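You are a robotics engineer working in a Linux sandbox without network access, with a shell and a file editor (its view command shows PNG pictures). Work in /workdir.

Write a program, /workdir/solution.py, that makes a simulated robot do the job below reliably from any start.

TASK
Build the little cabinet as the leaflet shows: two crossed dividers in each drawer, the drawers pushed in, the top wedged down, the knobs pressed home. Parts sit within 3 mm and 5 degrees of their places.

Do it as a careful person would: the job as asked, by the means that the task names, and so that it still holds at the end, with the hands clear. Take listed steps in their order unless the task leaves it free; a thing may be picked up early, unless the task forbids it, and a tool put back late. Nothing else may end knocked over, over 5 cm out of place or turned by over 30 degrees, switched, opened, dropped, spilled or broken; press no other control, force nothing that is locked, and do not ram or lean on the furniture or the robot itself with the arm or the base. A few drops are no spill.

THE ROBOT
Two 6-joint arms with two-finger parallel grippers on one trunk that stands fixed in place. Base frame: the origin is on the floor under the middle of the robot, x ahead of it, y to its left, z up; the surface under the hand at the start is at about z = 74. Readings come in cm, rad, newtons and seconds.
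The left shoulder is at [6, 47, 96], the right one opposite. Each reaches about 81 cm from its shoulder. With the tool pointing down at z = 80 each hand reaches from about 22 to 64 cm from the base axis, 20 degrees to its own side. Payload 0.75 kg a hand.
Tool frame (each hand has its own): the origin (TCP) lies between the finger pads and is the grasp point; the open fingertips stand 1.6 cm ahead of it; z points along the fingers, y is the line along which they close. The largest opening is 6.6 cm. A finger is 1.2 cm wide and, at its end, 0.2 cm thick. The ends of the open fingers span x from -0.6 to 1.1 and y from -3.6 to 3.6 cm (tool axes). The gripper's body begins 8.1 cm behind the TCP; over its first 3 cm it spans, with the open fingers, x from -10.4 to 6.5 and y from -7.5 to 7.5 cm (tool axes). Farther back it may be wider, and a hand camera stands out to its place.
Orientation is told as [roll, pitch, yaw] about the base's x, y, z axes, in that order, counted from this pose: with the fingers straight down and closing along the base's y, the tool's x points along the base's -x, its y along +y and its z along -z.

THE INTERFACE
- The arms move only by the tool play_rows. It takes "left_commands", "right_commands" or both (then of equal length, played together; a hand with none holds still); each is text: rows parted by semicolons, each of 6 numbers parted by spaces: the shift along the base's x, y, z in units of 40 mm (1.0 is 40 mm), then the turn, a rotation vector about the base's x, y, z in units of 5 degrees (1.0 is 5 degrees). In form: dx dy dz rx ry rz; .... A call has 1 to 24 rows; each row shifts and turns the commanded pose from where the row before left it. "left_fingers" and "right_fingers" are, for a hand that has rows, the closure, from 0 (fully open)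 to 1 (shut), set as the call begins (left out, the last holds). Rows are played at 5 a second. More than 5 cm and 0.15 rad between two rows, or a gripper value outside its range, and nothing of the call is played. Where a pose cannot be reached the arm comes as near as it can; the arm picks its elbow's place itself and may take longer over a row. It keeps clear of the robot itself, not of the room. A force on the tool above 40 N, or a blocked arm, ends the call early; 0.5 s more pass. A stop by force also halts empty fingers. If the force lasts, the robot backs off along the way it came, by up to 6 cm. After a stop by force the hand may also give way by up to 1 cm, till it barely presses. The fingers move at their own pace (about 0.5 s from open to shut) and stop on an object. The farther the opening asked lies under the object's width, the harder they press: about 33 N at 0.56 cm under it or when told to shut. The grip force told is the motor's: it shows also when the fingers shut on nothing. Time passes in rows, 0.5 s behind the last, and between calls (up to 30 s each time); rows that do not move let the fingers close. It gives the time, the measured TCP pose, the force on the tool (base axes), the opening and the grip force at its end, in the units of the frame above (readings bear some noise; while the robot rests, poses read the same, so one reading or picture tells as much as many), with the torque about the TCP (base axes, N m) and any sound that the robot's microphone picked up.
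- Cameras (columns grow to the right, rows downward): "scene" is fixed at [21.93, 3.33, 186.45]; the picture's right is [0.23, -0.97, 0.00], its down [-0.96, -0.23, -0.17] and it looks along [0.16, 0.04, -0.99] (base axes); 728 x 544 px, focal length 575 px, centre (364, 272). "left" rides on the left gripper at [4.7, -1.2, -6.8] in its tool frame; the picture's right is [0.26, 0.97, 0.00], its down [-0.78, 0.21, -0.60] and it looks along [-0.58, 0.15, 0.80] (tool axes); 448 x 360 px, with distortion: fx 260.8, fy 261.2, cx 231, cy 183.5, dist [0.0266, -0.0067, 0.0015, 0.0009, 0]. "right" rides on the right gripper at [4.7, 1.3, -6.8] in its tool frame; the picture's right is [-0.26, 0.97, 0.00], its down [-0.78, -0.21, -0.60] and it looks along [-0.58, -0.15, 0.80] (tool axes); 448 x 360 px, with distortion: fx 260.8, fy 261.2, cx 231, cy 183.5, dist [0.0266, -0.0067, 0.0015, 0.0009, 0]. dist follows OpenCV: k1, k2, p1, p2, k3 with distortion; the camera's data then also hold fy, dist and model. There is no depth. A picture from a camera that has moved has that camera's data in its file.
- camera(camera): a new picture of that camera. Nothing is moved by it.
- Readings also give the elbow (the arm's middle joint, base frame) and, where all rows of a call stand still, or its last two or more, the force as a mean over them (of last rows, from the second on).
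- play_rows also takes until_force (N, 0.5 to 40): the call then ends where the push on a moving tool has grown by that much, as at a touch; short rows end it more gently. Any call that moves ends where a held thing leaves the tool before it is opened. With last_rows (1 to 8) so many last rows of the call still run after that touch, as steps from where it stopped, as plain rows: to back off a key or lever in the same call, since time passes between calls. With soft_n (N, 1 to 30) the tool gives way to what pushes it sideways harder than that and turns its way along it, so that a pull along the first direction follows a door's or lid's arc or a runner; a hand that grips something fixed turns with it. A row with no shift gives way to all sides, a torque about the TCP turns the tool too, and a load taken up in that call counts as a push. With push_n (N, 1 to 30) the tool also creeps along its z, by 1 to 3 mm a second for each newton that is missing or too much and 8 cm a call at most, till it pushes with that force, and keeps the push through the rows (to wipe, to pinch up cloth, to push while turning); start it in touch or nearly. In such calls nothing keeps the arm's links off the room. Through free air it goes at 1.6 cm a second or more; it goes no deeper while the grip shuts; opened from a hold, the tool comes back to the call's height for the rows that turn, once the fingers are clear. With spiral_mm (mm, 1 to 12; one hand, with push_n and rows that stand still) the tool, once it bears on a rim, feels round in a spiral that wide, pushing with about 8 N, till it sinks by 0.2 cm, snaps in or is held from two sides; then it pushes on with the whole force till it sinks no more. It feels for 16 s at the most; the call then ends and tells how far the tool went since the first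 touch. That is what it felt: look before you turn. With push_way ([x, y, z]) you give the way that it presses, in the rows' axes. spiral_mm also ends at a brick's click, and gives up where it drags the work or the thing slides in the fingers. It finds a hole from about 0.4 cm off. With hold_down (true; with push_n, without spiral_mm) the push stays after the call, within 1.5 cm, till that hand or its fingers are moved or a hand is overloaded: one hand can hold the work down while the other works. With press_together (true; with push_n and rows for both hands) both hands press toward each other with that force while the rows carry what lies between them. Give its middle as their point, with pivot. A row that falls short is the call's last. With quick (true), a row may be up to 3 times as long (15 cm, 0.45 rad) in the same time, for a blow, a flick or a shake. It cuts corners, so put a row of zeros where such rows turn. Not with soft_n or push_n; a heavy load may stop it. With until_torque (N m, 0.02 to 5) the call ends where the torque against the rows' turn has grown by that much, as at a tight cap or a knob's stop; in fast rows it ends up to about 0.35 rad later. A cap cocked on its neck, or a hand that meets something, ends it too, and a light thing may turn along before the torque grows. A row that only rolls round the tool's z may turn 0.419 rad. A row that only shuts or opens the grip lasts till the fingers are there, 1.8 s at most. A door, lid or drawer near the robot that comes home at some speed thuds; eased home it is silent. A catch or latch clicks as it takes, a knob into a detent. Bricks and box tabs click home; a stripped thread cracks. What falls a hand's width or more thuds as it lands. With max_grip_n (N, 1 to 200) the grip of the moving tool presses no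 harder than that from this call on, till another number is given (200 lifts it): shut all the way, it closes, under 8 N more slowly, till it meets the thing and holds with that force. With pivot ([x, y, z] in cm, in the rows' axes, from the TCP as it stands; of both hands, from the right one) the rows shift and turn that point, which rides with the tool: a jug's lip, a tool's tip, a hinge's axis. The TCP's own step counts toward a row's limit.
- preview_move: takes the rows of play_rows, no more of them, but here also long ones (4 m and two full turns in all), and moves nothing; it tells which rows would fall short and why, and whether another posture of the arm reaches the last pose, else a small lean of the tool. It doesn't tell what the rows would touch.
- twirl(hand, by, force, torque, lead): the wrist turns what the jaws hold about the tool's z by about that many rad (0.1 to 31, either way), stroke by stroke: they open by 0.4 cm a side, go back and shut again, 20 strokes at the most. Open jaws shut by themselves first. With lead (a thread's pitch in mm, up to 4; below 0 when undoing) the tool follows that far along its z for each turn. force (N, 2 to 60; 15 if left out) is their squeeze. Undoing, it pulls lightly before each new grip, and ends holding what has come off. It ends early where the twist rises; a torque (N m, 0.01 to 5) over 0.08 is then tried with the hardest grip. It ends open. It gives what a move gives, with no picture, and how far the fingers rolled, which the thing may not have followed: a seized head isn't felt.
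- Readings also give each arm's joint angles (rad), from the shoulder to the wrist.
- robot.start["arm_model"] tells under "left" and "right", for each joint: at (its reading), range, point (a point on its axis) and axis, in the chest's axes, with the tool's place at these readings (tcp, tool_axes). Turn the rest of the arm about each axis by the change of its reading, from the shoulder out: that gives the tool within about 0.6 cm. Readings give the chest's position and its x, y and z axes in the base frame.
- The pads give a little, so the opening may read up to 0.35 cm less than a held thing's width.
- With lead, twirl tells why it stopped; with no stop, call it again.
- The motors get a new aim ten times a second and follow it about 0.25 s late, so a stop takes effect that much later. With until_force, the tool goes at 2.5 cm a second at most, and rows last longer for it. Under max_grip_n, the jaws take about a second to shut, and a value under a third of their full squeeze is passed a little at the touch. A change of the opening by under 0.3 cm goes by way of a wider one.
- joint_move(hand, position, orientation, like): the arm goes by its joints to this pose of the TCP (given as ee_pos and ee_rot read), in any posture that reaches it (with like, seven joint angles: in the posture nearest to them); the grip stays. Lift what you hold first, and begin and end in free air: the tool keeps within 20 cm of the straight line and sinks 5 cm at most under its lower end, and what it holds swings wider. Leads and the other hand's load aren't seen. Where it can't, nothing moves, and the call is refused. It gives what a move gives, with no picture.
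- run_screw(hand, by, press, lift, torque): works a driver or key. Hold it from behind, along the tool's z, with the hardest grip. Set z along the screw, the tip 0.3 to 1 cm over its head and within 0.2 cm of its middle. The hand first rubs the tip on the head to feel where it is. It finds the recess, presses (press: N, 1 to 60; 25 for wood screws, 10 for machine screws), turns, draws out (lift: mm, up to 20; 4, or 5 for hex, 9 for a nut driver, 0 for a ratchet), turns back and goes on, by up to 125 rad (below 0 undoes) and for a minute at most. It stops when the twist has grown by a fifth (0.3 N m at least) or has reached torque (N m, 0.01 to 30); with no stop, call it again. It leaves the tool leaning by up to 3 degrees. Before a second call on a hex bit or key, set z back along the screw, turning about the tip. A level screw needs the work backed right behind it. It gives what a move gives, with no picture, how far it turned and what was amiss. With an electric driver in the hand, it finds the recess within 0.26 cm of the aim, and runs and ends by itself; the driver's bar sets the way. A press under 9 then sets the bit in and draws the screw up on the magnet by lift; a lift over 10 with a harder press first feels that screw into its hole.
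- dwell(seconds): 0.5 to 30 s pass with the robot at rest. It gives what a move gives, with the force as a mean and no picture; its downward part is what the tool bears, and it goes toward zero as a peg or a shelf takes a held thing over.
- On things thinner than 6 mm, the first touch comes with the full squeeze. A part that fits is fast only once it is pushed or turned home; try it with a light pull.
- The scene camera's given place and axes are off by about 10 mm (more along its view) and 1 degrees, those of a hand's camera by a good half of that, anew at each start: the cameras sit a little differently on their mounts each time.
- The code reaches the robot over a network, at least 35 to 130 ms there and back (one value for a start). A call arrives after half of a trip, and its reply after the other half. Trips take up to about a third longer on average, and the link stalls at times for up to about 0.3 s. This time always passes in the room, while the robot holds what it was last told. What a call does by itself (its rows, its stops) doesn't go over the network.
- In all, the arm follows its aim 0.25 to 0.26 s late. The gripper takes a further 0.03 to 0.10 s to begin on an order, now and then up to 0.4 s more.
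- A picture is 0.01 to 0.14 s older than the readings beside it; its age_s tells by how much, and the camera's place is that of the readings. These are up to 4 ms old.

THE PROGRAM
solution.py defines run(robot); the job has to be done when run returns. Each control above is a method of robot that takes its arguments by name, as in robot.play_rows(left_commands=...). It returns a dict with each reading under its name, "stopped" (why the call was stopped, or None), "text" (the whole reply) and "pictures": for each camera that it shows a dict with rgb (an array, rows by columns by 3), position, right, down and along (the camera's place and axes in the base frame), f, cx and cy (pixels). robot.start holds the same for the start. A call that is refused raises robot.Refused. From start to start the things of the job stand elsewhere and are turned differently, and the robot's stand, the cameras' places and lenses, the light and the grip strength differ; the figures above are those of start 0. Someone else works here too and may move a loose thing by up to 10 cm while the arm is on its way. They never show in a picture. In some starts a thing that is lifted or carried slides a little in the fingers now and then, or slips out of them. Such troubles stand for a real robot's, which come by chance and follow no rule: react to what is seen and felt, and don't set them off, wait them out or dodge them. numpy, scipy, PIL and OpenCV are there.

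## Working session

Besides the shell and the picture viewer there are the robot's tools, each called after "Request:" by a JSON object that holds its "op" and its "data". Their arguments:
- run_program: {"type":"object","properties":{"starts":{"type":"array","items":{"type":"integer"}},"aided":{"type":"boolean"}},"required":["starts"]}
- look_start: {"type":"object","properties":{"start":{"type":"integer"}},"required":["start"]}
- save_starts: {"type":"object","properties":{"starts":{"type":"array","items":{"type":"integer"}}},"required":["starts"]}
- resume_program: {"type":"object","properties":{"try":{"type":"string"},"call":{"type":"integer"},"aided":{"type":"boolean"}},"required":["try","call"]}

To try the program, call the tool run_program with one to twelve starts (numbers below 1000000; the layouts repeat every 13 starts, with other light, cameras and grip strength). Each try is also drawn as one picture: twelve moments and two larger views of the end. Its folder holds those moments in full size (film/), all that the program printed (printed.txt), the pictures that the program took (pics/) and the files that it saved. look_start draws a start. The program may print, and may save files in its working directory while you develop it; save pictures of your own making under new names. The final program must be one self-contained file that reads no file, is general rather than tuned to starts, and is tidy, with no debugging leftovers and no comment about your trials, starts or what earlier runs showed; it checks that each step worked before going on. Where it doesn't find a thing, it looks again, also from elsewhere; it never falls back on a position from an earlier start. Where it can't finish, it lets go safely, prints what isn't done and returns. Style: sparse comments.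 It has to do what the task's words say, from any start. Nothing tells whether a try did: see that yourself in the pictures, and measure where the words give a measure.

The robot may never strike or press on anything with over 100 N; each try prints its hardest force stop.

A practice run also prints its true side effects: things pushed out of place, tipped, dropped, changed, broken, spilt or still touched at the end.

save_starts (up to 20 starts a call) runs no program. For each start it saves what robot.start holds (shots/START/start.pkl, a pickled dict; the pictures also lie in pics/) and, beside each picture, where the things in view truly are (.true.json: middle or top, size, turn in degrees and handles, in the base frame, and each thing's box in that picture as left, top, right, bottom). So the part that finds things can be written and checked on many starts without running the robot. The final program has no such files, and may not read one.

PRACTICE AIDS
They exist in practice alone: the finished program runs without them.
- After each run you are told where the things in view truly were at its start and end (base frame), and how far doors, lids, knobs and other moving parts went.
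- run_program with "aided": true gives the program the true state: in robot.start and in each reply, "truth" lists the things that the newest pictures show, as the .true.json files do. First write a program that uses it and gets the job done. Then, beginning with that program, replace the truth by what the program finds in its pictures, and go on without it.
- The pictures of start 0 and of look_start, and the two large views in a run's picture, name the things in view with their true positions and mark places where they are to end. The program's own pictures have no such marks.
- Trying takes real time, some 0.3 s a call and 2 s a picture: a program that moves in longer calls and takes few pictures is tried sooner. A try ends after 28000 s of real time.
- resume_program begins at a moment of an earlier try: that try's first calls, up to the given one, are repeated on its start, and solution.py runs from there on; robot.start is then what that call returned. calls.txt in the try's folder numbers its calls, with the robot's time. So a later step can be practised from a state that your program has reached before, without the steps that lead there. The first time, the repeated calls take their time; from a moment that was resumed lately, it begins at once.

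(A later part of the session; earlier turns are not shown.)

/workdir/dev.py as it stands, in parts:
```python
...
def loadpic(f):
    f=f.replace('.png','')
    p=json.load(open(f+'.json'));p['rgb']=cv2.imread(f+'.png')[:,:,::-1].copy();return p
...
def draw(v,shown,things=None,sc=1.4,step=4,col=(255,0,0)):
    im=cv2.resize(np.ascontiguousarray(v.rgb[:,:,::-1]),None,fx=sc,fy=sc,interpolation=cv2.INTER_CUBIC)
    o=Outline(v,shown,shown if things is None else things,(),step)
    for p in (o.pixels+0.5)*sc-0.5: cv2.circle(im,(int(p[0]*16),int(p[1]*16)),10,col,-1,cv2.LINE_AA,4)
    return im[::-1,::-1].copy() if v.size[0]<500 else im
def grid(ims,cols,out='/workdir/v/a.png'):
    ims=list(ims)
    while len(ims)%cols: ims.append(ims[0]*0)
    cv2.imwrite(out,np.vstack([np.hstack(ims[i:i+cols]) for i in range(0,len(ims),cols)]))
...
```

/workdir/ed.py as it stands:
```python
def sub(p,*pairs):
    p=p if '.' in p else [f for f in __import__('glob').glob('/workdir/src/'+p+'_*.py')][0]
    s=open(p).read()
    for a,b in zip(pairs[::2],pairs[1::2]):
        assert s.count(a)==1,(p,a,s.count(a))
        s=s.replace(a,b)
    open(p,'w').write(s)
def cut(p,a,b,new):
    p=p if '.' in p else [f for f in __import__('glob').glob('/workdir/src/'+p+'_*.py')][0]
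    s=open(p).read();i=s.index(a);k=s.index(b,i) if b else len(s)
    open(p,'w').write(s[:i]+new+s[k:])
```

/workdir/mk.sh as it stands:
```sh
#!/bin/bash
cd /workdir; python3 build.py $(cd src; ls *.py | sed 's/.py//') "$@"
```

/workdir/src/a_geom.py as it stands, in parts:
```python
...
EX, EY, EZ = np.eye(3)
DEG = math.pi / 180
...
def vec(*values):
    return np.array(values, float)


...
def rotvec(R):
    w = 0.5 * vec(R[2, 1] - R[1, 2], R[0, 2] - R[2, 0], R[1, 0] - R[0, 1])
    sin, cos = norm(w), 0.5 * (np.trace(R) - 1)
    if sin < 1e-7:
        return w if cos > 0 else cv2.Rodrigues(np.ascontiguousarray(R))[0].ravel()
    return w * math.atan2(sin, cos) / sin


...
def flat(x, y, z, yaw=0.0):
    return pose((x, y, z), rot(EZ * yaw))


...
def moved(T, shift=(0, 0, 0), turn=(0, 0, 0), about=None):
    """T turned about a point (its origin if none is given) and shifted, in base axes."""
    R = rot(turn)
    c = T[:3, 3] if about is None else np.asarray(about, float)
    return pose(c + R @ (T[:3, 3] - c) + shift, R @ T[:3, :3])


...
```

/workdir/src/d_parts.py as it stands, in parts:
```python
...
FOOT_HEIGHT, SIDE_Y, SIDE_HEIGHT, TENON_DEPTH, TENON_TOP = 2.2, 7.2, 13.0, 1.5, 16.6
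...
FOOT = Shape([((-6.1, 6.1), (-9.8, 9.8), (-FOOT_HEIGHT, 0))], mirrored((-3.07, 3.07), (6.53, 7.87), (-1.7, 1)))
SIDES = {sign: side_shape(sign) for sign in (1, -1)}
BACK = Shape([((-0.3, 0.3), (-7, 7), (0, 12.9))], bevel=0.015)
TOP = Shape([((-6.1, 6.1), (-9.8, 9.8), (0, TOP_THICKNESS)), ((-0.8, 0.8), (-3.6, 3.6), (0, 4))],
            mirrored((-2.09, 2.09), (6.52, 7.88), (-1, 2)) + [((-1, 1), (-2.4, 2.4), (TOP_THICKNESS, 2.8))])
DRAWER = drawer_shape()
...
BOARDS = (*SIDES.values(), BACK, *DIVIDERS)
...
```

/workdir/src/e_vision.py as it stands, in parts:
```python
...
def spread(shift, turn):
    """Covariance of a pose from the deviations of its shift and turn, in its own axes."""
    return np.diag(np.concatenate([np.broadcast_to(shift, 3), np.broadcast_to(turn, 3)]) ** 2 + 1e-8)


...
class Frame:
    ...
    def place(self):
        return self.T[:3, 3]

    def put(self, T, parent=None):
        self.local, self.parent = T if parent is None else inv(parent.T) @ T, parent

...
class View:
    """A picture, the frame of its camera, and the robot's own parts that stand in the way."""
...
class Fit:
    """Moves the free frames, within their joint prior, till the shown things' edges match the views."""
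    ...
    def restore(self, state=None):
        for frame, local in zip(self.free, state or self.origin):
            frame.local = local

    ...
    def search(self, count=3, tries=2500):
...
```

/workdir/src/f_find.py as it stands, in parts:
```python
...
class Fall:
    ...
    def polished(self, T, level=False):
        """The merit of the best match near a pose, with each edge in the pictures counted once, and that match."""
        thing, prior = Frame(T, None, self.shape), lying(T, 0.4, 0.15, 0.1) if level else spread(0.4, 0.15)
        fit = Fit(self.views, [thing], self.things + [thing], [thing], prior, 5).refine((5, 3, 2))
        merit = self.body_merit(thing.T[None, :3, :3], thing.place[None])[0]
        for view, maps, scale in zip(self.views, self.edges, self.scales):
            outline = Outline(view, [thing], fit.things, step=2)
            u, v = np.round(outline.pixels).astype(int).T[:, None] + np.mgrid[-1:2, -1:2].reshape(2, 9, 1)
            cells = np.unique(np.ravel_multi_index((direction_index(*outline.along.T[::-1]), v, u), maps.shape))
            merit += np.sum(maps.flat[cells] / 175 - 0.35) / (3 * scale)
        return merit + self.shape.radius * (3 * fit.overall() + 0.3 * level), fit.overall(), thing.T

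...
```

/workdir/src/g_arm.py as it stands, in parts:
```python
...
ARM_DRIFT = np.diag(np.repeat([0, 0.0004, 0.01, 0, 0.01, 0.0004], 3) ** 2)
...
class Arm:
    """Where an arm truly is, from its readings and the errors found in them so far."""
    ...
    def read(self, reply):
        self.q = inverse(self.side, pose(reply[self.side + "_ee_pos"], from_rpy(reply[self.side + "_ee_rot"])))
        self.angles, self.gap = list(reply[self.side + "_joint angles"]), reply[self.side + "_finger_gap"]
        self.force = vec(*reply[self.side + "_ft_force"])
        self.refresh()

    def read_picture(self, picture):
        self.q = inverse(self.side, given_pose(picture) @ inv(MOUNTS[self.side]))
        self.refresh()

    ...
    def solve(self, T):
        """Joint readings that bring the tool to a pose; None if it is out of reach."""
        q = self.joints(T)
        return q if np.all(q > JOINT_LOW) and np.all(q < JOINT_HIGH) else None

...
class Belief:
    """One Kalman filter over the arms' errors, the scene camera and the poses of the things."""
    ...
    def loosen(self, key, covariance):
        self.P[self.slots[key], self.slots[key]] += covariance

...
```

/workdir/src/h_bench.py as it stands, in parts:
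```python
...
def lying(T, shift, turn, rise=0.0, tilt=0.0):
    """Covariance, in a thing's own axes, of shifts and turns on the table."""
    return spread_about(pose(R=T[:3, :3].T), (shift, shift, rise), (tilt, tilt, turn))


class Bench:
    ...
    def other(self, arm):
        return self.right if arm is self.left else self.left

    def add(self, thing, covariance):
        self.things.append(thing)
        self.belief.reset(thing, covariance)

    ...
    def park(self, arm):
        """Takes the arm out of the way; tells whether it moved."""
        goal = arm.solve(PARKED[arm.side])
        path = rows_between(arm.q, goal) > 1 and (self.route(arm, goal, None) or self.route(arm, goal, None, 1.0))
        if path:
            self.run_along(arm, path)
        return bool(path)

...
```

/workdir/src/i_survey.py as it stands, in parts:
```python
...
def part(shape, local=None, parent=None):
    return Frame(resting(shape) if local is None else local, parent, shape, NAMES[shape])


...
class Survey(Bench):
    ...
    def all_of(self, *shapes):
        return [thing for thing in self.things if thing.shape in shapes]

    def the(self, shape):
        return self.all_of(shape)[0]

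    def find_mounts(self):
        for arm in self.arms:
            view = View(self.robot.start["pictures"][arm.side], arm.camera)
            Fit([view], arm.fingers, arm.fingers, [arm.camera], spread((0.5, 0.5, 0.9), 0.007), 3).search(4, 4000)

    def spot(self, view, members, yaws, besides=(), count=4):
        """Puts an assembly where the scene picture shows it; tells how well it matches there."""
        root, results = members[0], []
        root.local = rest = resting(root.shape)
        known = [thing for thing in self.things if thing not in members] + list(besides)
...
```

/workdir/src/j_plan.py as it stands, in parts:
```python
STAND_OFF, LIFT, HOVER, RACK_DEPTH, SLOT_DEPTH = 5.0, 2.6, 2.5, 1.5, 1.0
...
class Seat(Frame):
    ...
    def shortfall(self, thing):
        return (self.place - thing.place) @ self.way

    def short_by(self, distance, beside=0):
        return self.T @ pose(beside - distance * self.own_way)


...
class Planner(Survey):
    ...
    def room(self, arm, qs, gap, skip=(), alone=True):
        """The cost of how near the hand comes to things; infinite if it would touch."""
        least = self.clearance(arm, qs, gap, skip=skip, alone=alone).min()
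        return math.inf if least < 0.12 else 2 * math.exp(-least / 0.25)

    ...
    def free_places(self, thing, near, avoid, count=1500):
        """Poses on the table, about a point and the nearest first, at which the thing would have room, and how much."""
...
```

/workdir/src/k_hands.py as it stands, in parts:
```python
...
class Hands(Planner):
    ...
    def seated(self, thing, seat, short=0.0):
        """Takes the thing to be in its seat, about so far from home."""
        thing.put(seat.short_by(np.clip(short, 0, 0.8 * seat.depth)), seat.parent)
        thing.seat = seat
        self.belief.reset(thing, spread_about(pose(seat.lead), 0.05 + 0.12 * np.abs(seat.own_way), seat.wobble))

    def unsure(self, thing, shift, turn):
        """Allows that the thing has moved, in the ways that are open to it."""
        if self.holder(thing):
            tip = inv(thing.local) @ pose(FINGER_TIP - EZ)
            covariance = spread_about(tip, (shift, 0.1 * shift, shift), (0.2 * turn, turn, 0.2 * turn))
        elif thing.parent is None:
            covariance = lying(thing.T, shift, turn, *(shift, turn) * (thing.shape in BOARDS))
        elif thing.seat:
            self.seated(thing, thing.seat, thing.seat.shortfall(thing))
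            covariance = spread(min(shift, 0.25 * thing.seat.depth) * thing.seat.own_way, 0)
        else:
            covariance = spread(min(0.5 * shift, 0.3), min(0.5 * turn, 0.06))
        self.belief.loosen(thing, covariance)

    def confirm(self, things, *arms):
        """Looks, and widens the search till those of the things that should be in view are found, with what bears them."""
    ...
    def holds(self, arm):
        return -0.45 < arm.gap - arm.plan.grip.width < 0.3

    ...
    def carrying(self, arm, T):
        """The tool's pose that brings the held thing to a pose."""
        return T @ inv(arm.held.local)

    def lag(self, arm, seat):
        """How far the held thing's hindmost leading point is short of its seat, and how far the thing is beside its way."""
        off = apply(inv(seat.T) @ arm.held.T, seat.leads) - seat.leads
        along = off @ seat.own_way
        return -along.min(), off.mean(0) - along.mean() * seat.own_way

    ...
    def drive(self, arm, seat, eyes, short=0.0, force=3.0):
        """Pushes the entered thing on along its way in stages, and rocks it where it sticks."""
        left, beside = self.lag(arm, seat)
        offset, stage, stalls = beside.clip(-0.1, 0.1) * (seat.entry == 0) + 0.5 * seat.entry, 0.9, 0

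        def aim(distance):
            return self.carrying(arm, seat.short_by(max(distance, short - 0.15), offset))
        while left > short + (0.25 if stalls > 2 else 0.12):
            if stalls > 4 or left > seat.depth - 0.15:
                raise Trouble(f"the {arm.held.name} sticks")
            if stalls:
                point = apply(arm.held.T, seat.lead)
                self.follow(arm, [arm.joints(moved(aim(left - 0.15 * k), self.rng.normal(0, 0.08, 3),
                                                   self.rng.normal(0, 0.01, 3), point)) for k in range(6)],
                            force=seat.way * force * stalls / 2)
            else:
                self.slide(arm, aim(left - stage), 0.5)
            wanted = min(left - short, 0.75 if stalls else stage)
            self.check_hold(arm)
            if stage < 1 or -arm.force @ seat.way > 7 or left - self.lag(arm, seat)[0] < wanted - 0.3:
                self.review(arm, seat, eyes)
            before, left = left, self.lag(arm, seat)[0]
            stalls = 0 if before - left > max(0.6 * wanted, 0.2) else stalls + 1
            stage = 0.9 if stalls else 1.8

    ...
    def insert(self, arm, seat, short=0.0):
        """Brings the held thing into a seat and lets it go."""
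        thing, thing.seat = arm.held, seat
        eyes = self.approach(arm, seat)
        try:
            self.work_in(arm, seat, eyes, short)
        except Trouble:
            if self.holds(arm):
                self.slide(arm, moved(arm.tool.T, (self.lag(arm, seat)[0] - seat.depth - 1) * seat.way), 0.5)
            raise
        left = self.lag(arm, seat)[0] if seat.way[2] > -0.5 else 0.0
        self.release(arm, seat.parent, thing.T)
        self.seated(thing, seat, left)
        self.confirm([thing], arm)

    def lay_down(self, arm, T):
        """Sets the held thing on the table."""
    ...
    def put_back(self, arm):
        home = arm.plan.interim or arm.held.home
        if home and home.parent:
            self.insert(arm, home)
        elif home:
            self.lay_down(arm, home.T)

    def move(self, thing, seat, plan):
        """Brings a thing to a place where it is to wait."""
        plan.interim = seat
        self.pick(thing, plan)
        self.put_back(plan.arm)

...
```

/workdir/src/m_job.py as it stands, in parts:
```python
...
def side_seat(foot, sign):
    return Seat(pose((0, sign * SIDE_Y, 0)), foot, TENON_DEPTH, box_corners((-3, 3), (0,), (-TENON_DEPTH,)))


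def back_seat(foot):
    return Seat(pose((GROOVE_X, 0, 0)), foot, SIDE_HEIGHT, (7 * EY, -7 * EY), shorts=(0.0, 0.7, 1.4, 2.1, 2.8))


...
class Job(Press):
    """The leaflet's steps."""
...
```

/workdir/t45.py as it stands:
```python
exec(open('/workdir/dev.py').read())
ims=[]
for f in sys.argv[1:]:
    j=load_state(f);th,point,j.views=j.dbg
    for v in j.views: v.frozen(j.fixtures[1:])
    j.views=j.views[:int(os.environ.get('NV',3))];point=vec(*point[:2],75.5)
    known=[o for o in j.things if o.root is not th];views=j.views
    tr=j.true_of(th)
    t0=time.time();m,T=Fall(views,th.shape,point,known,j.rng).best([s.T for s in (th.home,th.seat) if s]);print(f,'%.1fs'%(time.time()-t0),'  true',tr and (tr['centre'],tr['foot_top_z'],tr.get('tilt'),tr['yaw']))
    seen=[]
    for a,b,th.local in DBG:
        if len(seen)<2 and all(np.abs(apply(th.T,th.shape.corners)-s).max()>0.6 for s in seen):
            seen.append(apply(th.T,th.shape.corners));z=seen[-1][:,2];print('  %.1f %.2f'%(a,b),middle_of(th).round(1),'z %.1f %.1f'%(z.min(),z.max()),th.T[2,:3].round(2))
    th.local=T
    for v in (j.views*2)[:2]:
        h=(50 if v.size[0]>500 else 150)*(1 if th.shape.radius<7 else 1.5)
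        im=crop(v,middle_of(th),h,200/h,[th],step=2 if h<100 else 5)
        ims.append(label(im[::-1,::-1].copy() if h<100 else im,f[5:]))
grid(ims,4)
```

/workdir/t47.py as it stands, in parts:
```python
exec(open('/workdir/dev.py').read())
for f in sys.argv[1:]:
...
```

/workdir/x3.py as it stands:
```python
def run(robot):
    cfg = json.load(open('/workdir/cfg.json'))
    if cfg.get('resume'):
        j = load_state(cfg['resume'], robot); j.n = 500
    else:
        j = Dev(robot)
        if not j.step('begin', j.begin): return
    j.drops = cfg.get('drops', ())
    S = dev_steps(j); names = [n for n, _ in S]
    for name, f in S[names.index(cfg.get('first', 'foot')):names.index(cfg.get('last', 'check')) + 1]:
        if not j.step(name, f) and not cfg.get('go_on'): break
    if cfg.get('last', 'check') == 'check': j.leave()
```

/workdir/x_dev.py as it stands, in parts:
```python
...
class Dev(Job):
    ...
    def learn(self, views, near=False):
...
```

```bash
cd /workdir && cat > t48.py <<'E'
exec(open('/workdir/dev.py').read())
D='runs/041_start28/pics/'
class R: start={'pictures':{'scene':loadpic(D+'000_scene')}}
j=Job.__new__(Job)
j.left,j.right=j.arms=[Arm('left'),Arm('right')];j.belief=Belief(j.arms);j.things=[];j.spots=[];j.fixtures=[]
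for a in j.arms:
    p=loadpic(D+'000_'+a.side);a.read_picture(p);Fit([View(p,a.camera)],a.fingers,a.fingers,[a.camera],spread((0.5,0.5,0.9),0.007),3).search(4,4000)
F=part(FOOT,flat(44.8,6.6,76.2));j.add(F,lying(F.T,0.1,0.01,0.02,0.002))
S=[part(SIDES[s],side_seat(F,s).local,F) for s in (1,-1)]
for s in S: j.add(s,spread(0.05,0.012))
T=part(TOP,flat(34.2,-15.9,74,3*DEG));j.add(T,lying(T.T,0.1,0.01,0.02,0.002))
for x,y,a in((31.8,26.3,9),(44.8,25.9,4),(60.5,27.6,-1)):
    T=part(DRAWER,flat(x,y,74,a*DEG));j.add(T,lying(T.T,0.1,0.01,0.02,0.002))
def view(n,a,gap):
    p=loadpic(D+f'{n:03d}_{a.side}');a.gap=gap;a.read_picture(p);j.belief.loosen(a,ARM_DRIFT);return View(p,a.camera,a.fingers+(j.other(a).body if n>100 else []))
for n in (26,28,31,33): print(n,list(j.learn([view(n,j.left,6.6)]).values())) if 0 else 0
for n,a,g in ((130,j.left,6.6),(136,j.right,1),): pass
B=part(BACK);ims=[]
view(183,j.right,6.6);v=view(178,j.left,0.5)
B.put(back_seat(F).short_by(SIDE_HEIGHT+1),j.left.tool);j.add(B,spread(1,0.05))
for l,r in ((178,183),(186,187),(189,190),(194,195),(198,199),(231,232),(260,261)):
    vs=[view(l,j.left,0.5),view(r,j.right,6.6)]
    for k in range(3 if l==178 else 1):
        fit=j.fit(vs);sup={t.name:(round(s,2),c) for t,(s,c) in fit.support.items()};fit.restore()
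        m=j.learn(vs)
    print(l,{t.name:round(s,2) for t,s in m.items()},sup,back_seat(F).shortfall(B))
    if l in(189,198,231): ims+=[draw(v,j.things) for v in vs]
grid(ims,2)
E
python3 t48.py
```

```text
178 {'foot': 0.81, 'left side': 0.74, 'right side': 0.83, 'top': 0.88, 'drawer': 0.81, 'back': 0.64} {'foot': (0.91, 78), 'left side': (0.74, 226), 'right side': (0.83, 298), 'top': (0.88, 84), 'drawer': (0.27, 20), 'back': (0.64, 167)} 13.783201174910419
186 {'foot': 0.72, 'left side': 0.72, 'right side': 0.67, 'top': 0.87, 'drawer': 0.71, 'back': 0.56} {'foot': (0.87, 82), 'left side': (0.72, 222), 'right side': (0.66, 289), 'top': (0.87, 77), 'drawer': (0.27, 23), 'back': (0.55, 165)} 12.181593857363122
189 {'foot': 0.76, 'left side': 0.71, 'right side': 0.76, 'top': 0.84, 'drawer': 0.74, 'back': 0.59} {'foot': (0.88, 81), 'left side': (0.71, 218), 'right side': (0.77, 285), 'top': (0.84, 66), 'drawer': (0.26, 22), 'back': (0.59, 165)} 11.180058870479078
194 {'foot': 0.53, 'left side': 0.67, 'right side': 0.38, 'drawer': 0.57, 'back': 0.56} {'foot': (0.81, 94), 'left side': (0.67, 211), 'right side': (0.37, 368), 'top': (0.77, 11), 'drawer': (0.57, 27), 'back': (0.56, 183)} 5.513087418881085
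198 {'foot': 0.0, 'left side': 0.0, 'right side': 0.0, 'back': 0.0} {'foot': (0.86, 99), 'left side': (0.67, 222), 'right side': (0.24, 375), 'drawer': (0.63, 23), 'back': (0.47, 171)} 4.683951345237938
231 {'foot': 0.0, 'left side': 0.0, 'right side': 0.0, 'drawer': 0.0, 'back': 0.0} {'foot': (0.8, 95), 'left side': (0.7, 227), 'right side': (0.25, 371), 'top': (0.12, 11), 'drawer': (0.63, 30), 'back': (0.48, 169)} 4.906405574118203
260 {'foot': 0.48, 'left side': 0.71, 'right side': 0.26, 'back': 0.55} {'foot': (0.85, 94), 'left side': (0.71, 217), 'right side': (0.26, 375), 'top': (0.37, 17), 'drawer': (0.72, 21), 'back': (0.55, 172)} 5.289411955393555
```

View /workdir/v/a.png

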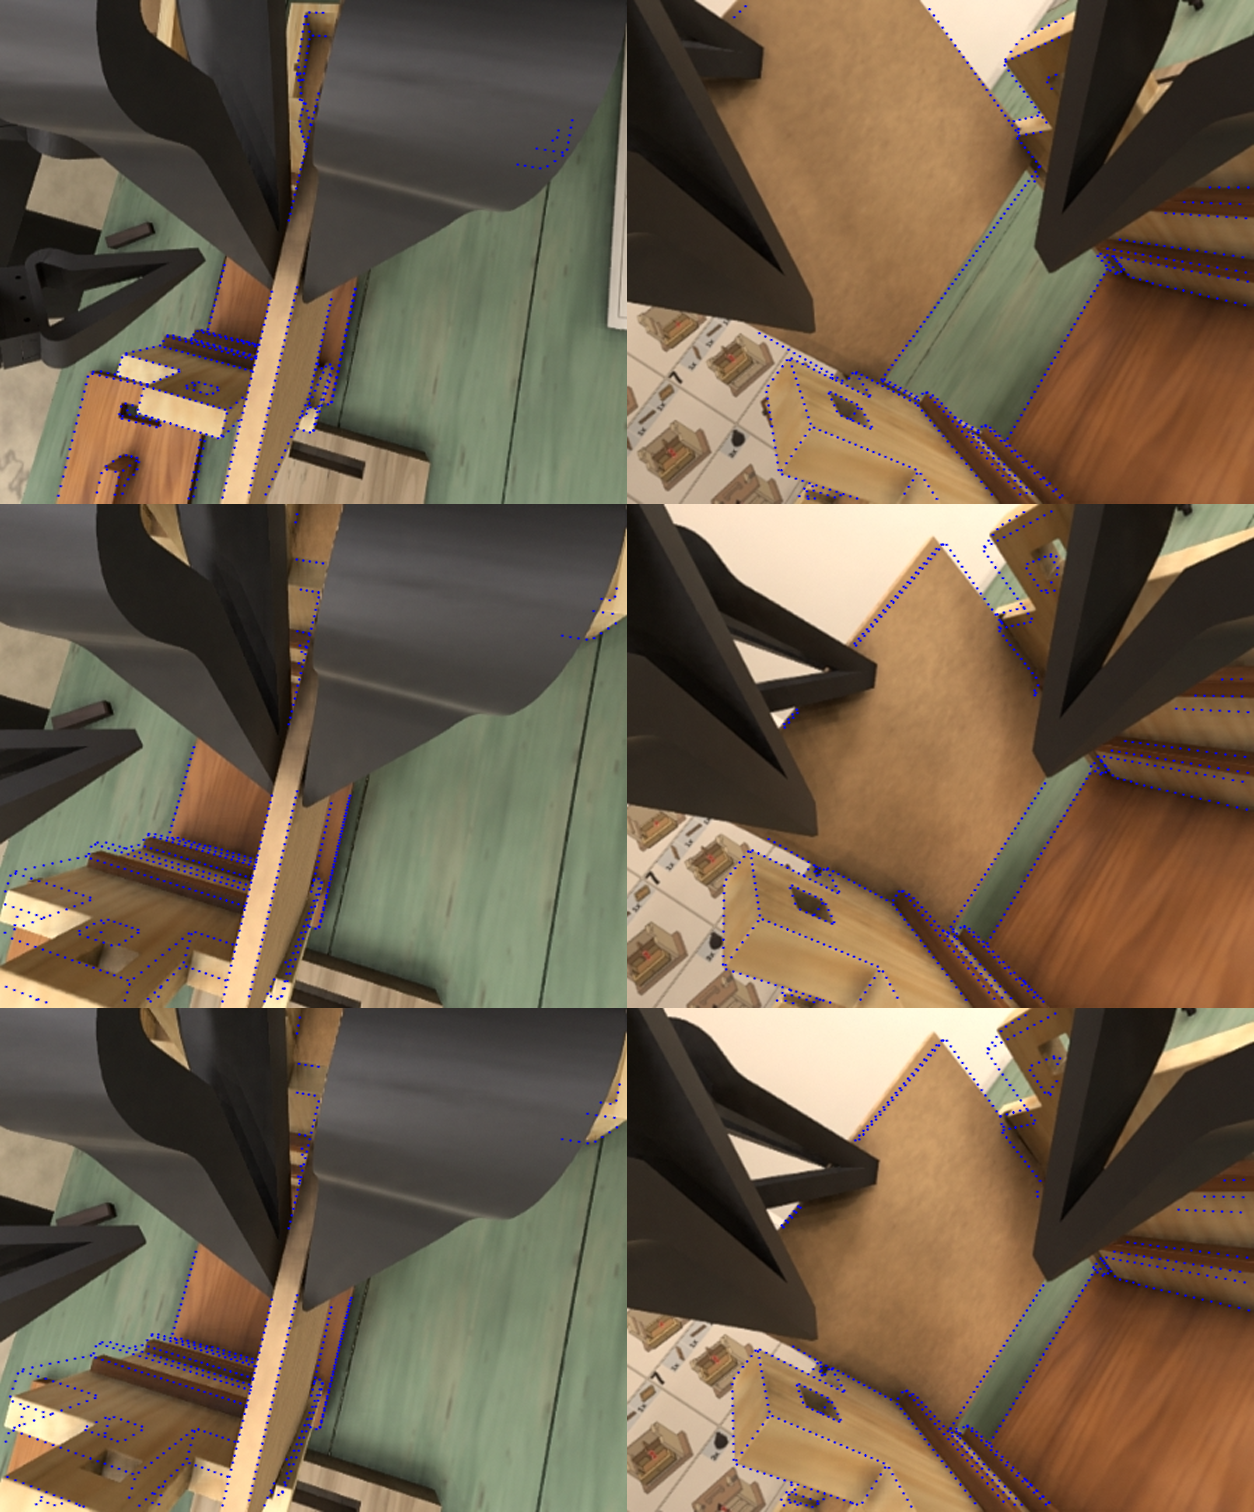

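```bash
cd /workdir && sed -i 's/^    for k in range(3 if l==178 else 1):/    for s in S: j.belief.loosen(s,spread_about(pose((0,0,-1)),0.02,(0.025,0.005,0.005)))\n    j.belief.loosen(B,spread(0.1,0.02))\n    for k in range(3 if l==178 else 1):/; s/,sup,back_seat(F).shortfall(B))/,[(np.round(rotvec(s.local[:3,:3])\/DEG,1),np.round(s.local[:3,3],2)) for s in S],"back",np.round((inv(back_seat(F).T)@B.T)[:3,3],2),np.round(rotvec((inv(back_seat(F).T)@B.T)[:3,:3])\/DEG,1),F.place)/' t48.py && python3 t48.py; sed -n 1,93p src/d_parts.py
```

```text
178 {'foot': 0.81, 'left side': 0.74, 'right side': 0.83, 'top': 0.88, 'drawer': 0.82, 'back': 0.89} [(array([ 0. , -0.2,  0.3]), array([ 0.02,  7.18, -0.01])), (array([-0.1, -0.3,  0. ]), array([-0.02, -7.17,  0.01]))] back [-0.04  0.16 14.15] [-0.7 -0.2  0.2] [44.75  6.62 76.2 ]
186 {'foot': 0.79, 'left side': 0.71, 'right side': 0.81, 'top': 0.9, 'drawer': 0.73, 'back': 0.94} [(array([ 0.1, -0.2,  0.3]), array([ 0.02,  7.17, -0.01])), (array([ 0.3, -0.3,  0.1]), array([-0.02, -7.18,  0.01]))] back [-0.1  -0.08 12.37] [ 0.2 -0.4  0.2] [44.75  6.62 76.2 ]
189 {'foot': 0.8, 'left side': 0.73, 'right side': 0.82, 'top': 0.89, 'drawer': 0.73, 'back': 0.92} [(array([ 0.1, -0.2,  0.3]), array([ 0.03,  7.17, -0.  ])), (array([ 0.2, -0.3,  0.1]), array([-0.02, -7.17,  0.01]))] back [-0.09 -0.08 11.37] [ 0.2 -0.3 -0. ] [44.75  6.62 76.2 ]
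194 {'foot': 0.79, 'left side': 0.69, 'right side': 0.82, 'back': 0.86} [(array([-0.1, -0.1,  0.3]), array([0.03, 7.17, 0.  ])), (array([ 1.2, -0.1,  0. ]), array([ 0.  , -7.18,  0.02]))] back [ 0.01 -0.15  5.69] [-0.2 -0.3  0.3] [44.75  6.62 76.2 ]
198 {'foot': 0.77, 'left side': 0.73, 'right side': 0.77, 'back': 0.84} [(array([-0.1,  0.1,  0.3]), array([0.03, 7.17, 0.  ])), (array([2.7, 0.4, 0.1]), array([ 0.03, -7.21,  0.04]))] back [ 0.04 -0.28  4.87] [-0.6  0.2  0.8] [44.75  6.61 76.2 ]
231 {'foot': 0.75, 'left side': 0.73, 'right side': 0.76, 'drawer': 0.68, 'back': 0.85} [(array([-0.1,  0.1,  0.3]), array([ 0.03,  7.17, -0.  ])), (array([3.9, 0.7, 0.1]), array([ 0.04, -7.24,  0.07]))] back [ 0.02 -0.42  5.08] [-0.9  0.5  1. ] [44.75  6.61 76.2 ]
260 {'foot': 0.77, 'left side': 0.72, 'right side': 0.78, 'back': 0.86} [(array([-0.1,  0.1,  0.2]), array([0.02, 7.17, 0.  ])), (array([3.3, 0.2, 0.1]), array([ 0.03, -7.23,  0.06]))] back [ 0.01 -0.37  5.47] [-0.8  0.   0.5] [44.75  6.61 76.2 ]
# The kit. Every part's axes are those of the finished cabinet: x from front to back, y to the left, z up.

TABLE = 74.0
FOOT_HEIGHT, SIDE_Y, SIDE_HEIGHT, TENON_DEPTH, TENON_TOP = 2.2, 7.2, 13.0, 1.5, 16.6
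RUNNER_TOPS = (0.0, 4.6, 9.2)
GROOVE_X = 4.7
TOP_THICKNESS = 1.2
PEG_LENGTH, KNOB_HEIGHT, HOLE_HEIGHT = 1.05, 1.95, 2.0
KNOB_HEAD = -KNOB_HEIGHT * EX
DRAWER_HALF, DRAWER_HEIGHT, DRAWER_FLOOR, CROSSING_X = 4.85, 3.6, 0.55, 0.35


def mirrored(xs, ys, zs):
    return [(xs, ys, zs), (xs, (-ys[1], -ys[0]), zs)]


def peg_hole(middle, u, v, count=16):
    turn = np.arange(count + 1) * 2 * math.pi / count
    rim, out = middle + 0.44 * (np.outer(np.cos(turn), u) + np.outer(np.sin(turn), v)), np.cross(u, v)
    return [(a, b, out, out, True) for a, b in zip(rim, rim[1:])]


def side_shape(sign):
    """The left (+1) or right (-1) side, about the middle of the shoulder that stands on the foot."""
    def inward(a, b):
        return -sign * a, -sign * b
    board = (-0.6, 0.6)
    return Shape([((-5.6, 5.6), board, (0, SIDE_HEIGHT)), ((-3, 3), board, (-TENON_DEPTH, 0)),
                  ((-2, 2), board, (0, TENON_TOP))]
                 + [((-5.4, 4.3), inward(0.6, 1.3), (z - 0.8, z)) for z in RUNNER_TOPS[1:]],
                 [((4.32, 5.06), inward(0.1, 1), (-1, 14)), ((-0.67, 0.67), (-1, 1), (14.1, 15.38))], bevel=0.012)


def drawer_shape():
    inside = (DRAWER_FLOOR, 4)
    return Shape([((-DRAWER_HALF, DRAWER_HALF), (-6.5, 6.5), (0, DRAWER_HEIGHT))],
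                 [((-3.25, 3.95), (-5.6, 5.6), inside), ((-0.02, 0.72), (-5.9, 5.9), inside),
                  ((-3.55, 4.25), (-0.37, 0.37), inside)],
                 lines=peg_hole(vec(-DRAWER_HALF, 0, HOLE_HEIGHT), EZ, EY), bevel=0.012)


def finger_shape(sign):
    """One finger, about the place of its tip when the jaws are shut."""
    def at(x, y, z):
        return vec(x, sign * (y + 0.102 * (1.47 - z) + 0.016 * (x - 0.3)), z)
    inner = vec(0, -sign, -0.05)
    lines = [(at(-0.144, 0, 1.47), at(0.837, 0, 1.47), inner, inner, True),
             (at(-0.144, 0, 1.47), at(-2.253, 0, -4.5), inner, inner, True),
             (at(0.216, 0, -0.312), at(-1.1, 0, -4), inner, inner, True),
             (at(0.216, 0, -0.312), at(0.921, 0, -4), inner, inner, True),
             (at(0.834, 0.178, 1.47), at(1.54, 1.3, -2), EX, EX, True)]
    tip = [at(x, y, 1.47) for x in (-0.144, 0.837) for y in (0, 0.178)]
    waist = [at(x, y, -2.4) for x in (-1.51, 1.62) for y in (0, 1.42)]
    root = [at(x, y, -7.6) for x in (-3.3, 2.3) for y in (0, 2.3)]
    return Shape(lines=lines, pieces=[tip + waist, waist + root])


FOOT = Shape([((-6.1, 6.1), (-9.8, 9.8), (-FOOT_HEIGHT, 0))], mirrored((-3.07, 3.07), (6.53, 7.87), (-1.7, 1)))
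SIDES = {sign: side_shape(sign) for sign in (1, -1)}
BACK = Shape([((-0.3, 0.3), (-7, 7), (0, 12.9))], bevel=0.015)
TOP = Shape([((-6.1, 6.1), (-9.8, 9.8), (0, TOP_THICKNESS)), ((-0.8, 0.8), (-3.6, 3.6), (0, 4))],
            mirrored((-2.09, 2.09), (6.52, 7.88), (-1, 2)) + [((-1, 1), (-2.4, 2.4), (TOP_THICKNESS, 2.8))])
DRAWER = drawer_shape()
LONG_DIVIDER = Shape([((-0.3, 0.3), (-5.83, 5.83), (0, 3))], [((-1, 1), (-0.37, 0.37), (1.45, 4))], bevel=0.018)
SHORT_DIVIDER = Shape([((-0.3, 0.3), (-3.83, 3.83), (0, 3))], [((-1, 1), (-0.37, 0.37), (-1, 1.55))], bevel=0.018)
DIVIDERS = (LONG_DIVIDER, SHORT_DIVIDER)
BOARDS = (*SIDES.values(), BACK, *DIVIDERS)
LIGHT_PARTS = (FOOT, TOP, DRAWER, *BOARDS)
SLOTS = [(pose((4.5 * k - 11.22, 0, 0.6)), DIVIDERS[k % 2]) for k in range(6)]
PANEL_RACK = Shape([((-8, 8), (-8, 8), (0, 2.2))])
DIVIDER_RACK = Shape([((-13, 13), (-6.75, 6.75), (0, 1.6))])
SLOTTED = {PANEL_RACK: Shape([((-8, 8), (-8, 8), (0, 2.2))], [((-7.15, 7.15), (-6.39, -5.65), (0.55, 3))]
                             + [((-3.1, 3.1), (y - 0.68, y + 0.68), (0.55, 3)) for y in (-1.02, 6)]),
           DIVIDER_RACK: Shape([((-13, 13), (-6.75, 6.75), (0, 1.6))], [
               (slot[0, 3] + vec(-0.38, 0.38), vec(-1, 1) * (shape.high[1] + 0.15), (0.6, 2)) for slot, shape in SLOTS])}
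KNOB_BLOCK = Shape([((-6.5, 6.5), (-2, 2), (0, 1.6))],
                   lines=[line for x in (-4.5, 0, 4.5) for line in peg_hole(vec(x, 0, 1.6), EX, EY)])
WEDGE = convex_shape([(x, y, z) for x, z in ((-2.3, 0), (-2.3, 1.29), (2.17, 0.85), (2.3, 0.72), (2.3, 0))
                      for y in (-0.6, 0.6)])
KNOB = turned_shape([(-KNOB_HEIGHT, 0), (-1.88, 0.6), (-1.68, 1.08), (-0.85, 1.1), (-0.55, 0.62), (-0.3, 0.62), (-0.12, 0.72),
                     (0, 0.72), (0, 0.385), (0.93, 0.385), (PEG_LENGTH, 0.28), (PEG_LENGTH, 0)])
FINGERS = {sign: finger_shape(sign) for sign in (1, -1)}
PALM = Shape(pieces=[box_corners((-3.3, 1.9), (-7.5, 7.5), (-10.5, -7.6)), box_corners((-3.6, 1.6), (-3, 3), (-22, -10)),
                     box_corners((-10.4, -3), (-2.4, 2.4), (-15.5, -8.1)), box_corners((1.9, 6.5), (-2.6, 2.6), (-10, -6.4))])
LIMB = Shape([((-3, 3), (-3.5, 3.5), (-2, 32))])
STAND = Shape([((-20, 18), (-70, 70), (60, 83.5)), ((-30, -14), (-70, 70), (60, 150))]
              + mirrored((-4, 16.5), (36.5, 57.5), (60, 86)) + mirrored((-1, 13), (40, 54), (60, 100)))


def resting(shape, turn=(0, 0, 0)):
    """The pose in which a shape, so turned, rests on the table with its middle over the origin."""
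    R = rot(turn)
    return pose(-(R @ shape.middle) * (1, 1, 0) + EZ * (TABLE - (shape.corners @ R[2]).min()), R)
```

```bash
cd /workdir && cp -r src src_bak_0640 && python3 - <<'E'
from ed import *
sub('k', """            covariance = lying(thing.T, shift, turn, *(shift, turn) * (thing.shape in BOARDS))
""", """            covariance = lying(thing.T, shift, turn, *(shift, turn) * (thing.shape in BOARDS))
            for side in self.all_of(*SIDES.values()):
                if side.parent is thing and self.the(TOP).parent is not thing:
                    self.belief.loosen(side, spread(0.1 * min(shift, 0.3), min(2 * turn, 0.04) * vec(1, 0.2, 0.1)))
""")
sub('k', """        offset, stage, stalls = beside.clip(-0.1, 0.1) * (seat.entry == 0) + 0.5 * seat.entry, 0.9, 0

        def aim(distance):
            return self.carrying(arm, seat.short_by(max(distance, short - 0.15), offset))
""", """        track, drift, stage, stalls = beside.clip(-0.1, 0.1) * (seat.entry == 0) + 0.5 * seat.entry, np.zeros(3), 0.9, 0

        def aim(distance):
            return self.carrying(arm, seat.short_by(max(distance, short - 0.15), track - drift))
""", """            before, left = left, self.lag(arm, seat)[0]
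            stalls =""", """            before, (left, beside) = left, self.lag(arm, seat)
            drift = (drift + (beside - track - (beside - track).clip(-0.1, 0.1)) * (seat.entry == 0)).clip(-0.3, 0.3)
            stalls =""")
sub('k', """        self.seated(thing, seat, left)
        self.confirm([thing], arm)
""", """        self.seated(thing, seat, left)
        self.unsure(seat.root, 0.03, 0.005)
        self.confirm([thing], arm)
""")
sub('k', """    def move(self, thing, seat, plan):""", """    def put_aside(self, arm):
        for T, _ in self.free_places(arm.held, arm.held.place[:2], ()):
            qs = [arm.solve(self.carrying(arm, moved(T, height * EZ))) for height in (0, HOVER)]
            if all(q is not None for q in qs) and self.room(arm, qs, None) < math.inf:
                return self.lay_down(arm, T)

    def move(self, thing, seat, plan):""")
sub('m', """        for arm in self.arms:
            with contextlib.suppress(Trouble):
                if arm.held and self.holds(arm):
                    self.put_back(arm)
            with contextlib.suppress(Trouble):
                self.park(arm)
""", """        for arm in self.arms:
            for put in (self.put_back, self.put_aside):
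                with contextlib.suppress(Trouble):
                    if arm.held and self.holds(arm):
                        put(arm)
            with contextlib.suppress(Trouble):
                self.park(arm)
""")
E
grep -n "def room" -A5 src/j_plan.py | head -8; cat mall.sh; sed -n 1,60p mock.py | cut -c1-200
```

```text
146:    def room(self, arm, qs, gap, skip=(), alone=True):
147-        """The cost of how near the hand comes to things; infinite if it would touch."""
148-        least = self.clearance(arm, qs, gap, skip=skip, alone=alone).min()
149-        return math.inf if least < 0.12 else 2 * math.exp(-least / 0.25)
150-
151:    def room_at(self, arm, thing, T, qs, gap, alone=True):
152-        """The same, with the thing standing at another pose."""
153-        with imagined((thing, T, None)):
#!/bin/bash
cd /workdir; echo "$@" | tr ' ' '\n' | xargs -P 2 -I{} sh -c 'timeout 500 python3 -u mock.py {} > v/mock{}.txt 2>&1'
for n in "$@"; do grep '!!\|Error' v/mock$n.txt; tail -n 1 v/mock$n.txt | sed 's/longd:l0.. short:l0.. //g' | cut -c1-420; done
exec(open('/workdir/dev.py').read())
KNOBS={0:[(50.6,-24),(36,-42.3),(40,13.2)],1:[(72.3,-22.4),(49,-30),(44,-42)],2:[(45,-23.5),(59.5,-33),(51.2,-41.8)],3:[(66.5,-10.5),(38.9,-38.7),(61,-31.8)],4:[(47.9,-33),(72,-30),(35,-37)],
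 5:[(65,-19.7),(55.5,-22.6),(49.7,-24)],6:[(62,-38.2),(38,-40.7),(34,-48)],7:[(68.9,-32.7),(62.5,-41.5),(49,-48)],8:[(31.2,-51.8),(23.7,-3),(36.3,-46.8)],9:[(64.4,-28.6),(42.7,-33),(55,-40)],10:[(32.2
WEDGES={9:[(32.7,-47.8,5),(46.4,-49.4,9)]}
class FakeRobot:
    def __init__(s,n): s.start=start(n)
class Mock(Job):
    verbose=True
    def __init__(s,n):
        s.n=n;s.t=0;s.calls=0;s.pics=0;s.worst=9;s.trace=[]
        super().__init__(FakeRobot(n))
    def place_joints(s,arm,T):
        arm.q=inverse(arm.side,T);arm.refresh();s.t+=2
    def follow(s,arm,qs,gap=None,force=(0,0,0)):
        s.t+=0.2*len(qs)+0.6;s.calls+=1
        if gap is not None:
            arm.gap=gap if gap>0 else s._w
        arm.q=np.array(qs[-1]);arm.refresh()
    def play(s,aims,gap=None): s.t+=1
    def bear(s,arm,thing,way,*a):
        if arm.held: s.slide(arm,moved(arm.tool.T,0.4*way))
        s.trace.append(('F',arm.side[0],arm.strength(arm.q,way)))
        if arm.strength(arm.q,way)>20: s.fast.add(thing)
    def tell(s,what,thing,plan,T):
        if s.verbose: print('    %s %s %s cost %.2f lean %.0f short %.1f'%(what,thing.name,plan.arm.side,plan.cost,math.acos(min(1,-T[2,2]))/DEG,plan.short),'tip',apply(plan.grip.T,FINGER_TIP).round(1
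        s.trace.append((what+thing.name,plan.arm.side[0],plan.cost))
    def grasp(s,thing,plan):
        s._w=plan.grip.width;s.tell('',thing,plan,thing.T@plan.like@plan.grip.T)
        super().grasp(thing,plan);s._w=0
    def face(s,thing,way,plan,*a):
        super().face(thing,way,plan,*a)
        if plan: s.tell('push',thing,plan,thing.T@plan.grip.T)
        return plan
    def find_in_hand(s,arm): return 0
    def learn(s,views,near=False): return {t:1.0 for t in s.things}
    def lean(s,arm,seat,beside):
        p=super().lean(arm,seat,beside);return p-0.3*seat.way*(beside[1]>0.8)
    def look(s,*arms):
        s.pics+=len(arms);s.views=[];return {t:1.0 for t in s.things}
    def setup(s):
        for arm in s.arms: s.place_joints(arm,PARKED[arm.side])
        n=s.n;W=[]
        for t in truth(n):
            x,y,z=t['centre'];a=(t['yaw']+90)*DEG;nm=t['name']
            M=None
            if nm=='cabinet foot': M=[part(FOOT)]
            if nm=='cabinet top': M=[part(TOP)]
            if nm=='drawer box': M=[part(DRAWER)]
            if nm=='tusk wedge': W.append((x,y,t['yaw']))
            if nm=='cabinet back':
                M=panel_rack();y+=6.2;a=0;s.add(part(KNOB_BLOCK,flat(x-15,y-16.5,74)),spread(0.1,0.01))
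            if M:
                M[0].local=flat(x,y,0,a)@M[0].local
                for m in M: s.add(m,spread(0.1,0.01))
        for x,y,a in WEDGES.get(n,W): s.add(part(WEDGE,flat(x,y,74,(a+180)*DEG)),spread(0.1,0.01))
        for x,y in KNOBS[n]: s.add(part(KNOB,flat(x,y,0)@RESTS[KNOB][0]),spread(0.1,0.01))
        x,y,z=[t for t in truth(n) if t['name']=='long divider'][0]['centre']
        M=divider_rack();M[0].local=flat(x+11.22,y,74)
        for m in M: s.add(m,spread(0.1,0.01))
        R=s.the(PANEL_RACK).place;edge=R[0]-27.3
```

```bash
cd /workdir && python3 - <<'E'
s=open('t48.py').read()
a=s.index("for l,r in ((178,183)")
s=s[:a]+'''
j.check_scene=lambda:print('scene')
for l,r in ((178,183),(186,187),(189,190),(194,195),(198,199),(211,214),(219,220),(231,232),(260,261)):
    vs=[view(l,j.left,0.5),view(r,j.right,6.6)]
    def look(*a): j.views=vs;m=j.learn(vs);print('   ',{t.name:round(s,2) for t,s in m.items()});return m
    j.look=look;j.left.held=B
    if l==178:
        for k in range(3): j.belief.loosen(B,spread(0.1,0.02));j.learn(vs)
    j.unsure(B,0.06,0.05);j.unsure(F,0.08,0.007)
    j.confirm([B,F]);print(l,[np.round(rotvec(s.local[:3,:3])/DEG,1) for s in S])
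import resource;print(resource.getrusage(0).ru_maxrss/1e3,'MB')
'''
open('t48b.py','w').write(s)
E
python3 t48b.py; free -m; /usr/bin/time -v python3 t45.py runs/040_start3/f049.pkl 2>&1 | grep -i "maximum res\|true"
```

```text
    {'foot': 0.81, 'left side': 0.74, 'right side': 0.83, 'top': 0.89, 'drawer': 0.79, 'back': 0.88}
178 [array([-0. ,  0. ,  0.2]), array([-0. , -0.3,  0. ])]
    {'foot': 0.79, 'left side': 0.71, 'right side': 0.82, 'top': 0.89, 'drawer': 0.29, 'back': 0.74}
186 [array([-0. ,  0.1,  0.2]), array([ 0.3, -0.3,  0. ])]
    {'foot': 0.78, 'left side': 0.7, 'right side': 0.82, 'top': 0.87, 'drawer': 0.28, 'back': 0.83}
189 [array([0. , 0. , 0.2]), array([ 0.3, -0.2,  0.1])]
    {'foot': 0.79, 'left side': 0.7, 'right side': 0.82, 'back': 0.85}
194 [array([-0.2,  0.1,  0.3]), array([ 1.2, -0.1,  0. ])]
    {'foot': 0.74, 'left side': 0.72, 'right side': 0.73, 'back': 0.84}
198 [array([-0.2,  0.1,  0.3]), array([2.9, 0.1, 0. ])]
    {'foot': 0.79, 'left side': 0.73, 'right side': 0.8, 'top': 0.88, 'drawer': 0.33, 'back': 0.76}
211 [array([-0.1,  0.1,  0.3]), array([0.2, 0. , 0. ])]
    {'foot': 0.8, 'left side': 0.75, 'right side': 0.81, 'top': 0.9, 'drawer': 0.4, 'back': 0.92}
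219 [array([-0.1,  0.1,  0.3]), array([ 0.1, -0. ,  0. ])]
    {'foot': 0.69, 'left side': 0.7, 'right side': 0.67, 'drawer': 0.66, 'back': 0.85}
231 [array([-0.3,  0.1,  0.3]), array([4. , 0.2, 0. ])]
    {'foot': 0.77, 'left side': 0.71, 'right side': 0.78, 'back': 0.85}
260 [array([-0.2,  0.1,  0.3]), array([ 3.4,  0.2, -0. ])]
200.46 MB
               total        used        free      shared  buff/cache   available
Mem:            3984         368        3487          13         370        3616
Swap:              0           0           0
```

```bash
cd /workdir && echo '{"go_on":true}' > cfg.json && (./mall.sh 7 9 | cut -c1-200) && ./mk.sh x_dev.py x3.py
```

```text
7 site [44.  3.] -10 sim 914 cpu 84 foot:l1.3 lefts:r1.3 right:r0.6 back:r2.4 drawe:l1.0 longd:l1.9 short:l1.8 drawe:l2.9 pushd:l1.0 drawe:l1.5 pushd:l0.7 drawe:l0.8 top:r0.7 wedge:r2.7 wedge:l1.7 wed
9 site [44.  3.] -10 sim 921 cpu 91 foot:l1.3 lefts:r1.2 right:r0.5 back:r2.3 longd:l1.0 short:l0.9 drawe:l2.9 pushd:l0.8 drawe:l1.6 pushd:l0.7 drawe:l1.2 drawe:l0.5 top:r0.7 wedge:r2.0 wedge:l1.7 wed
3055 lines
```

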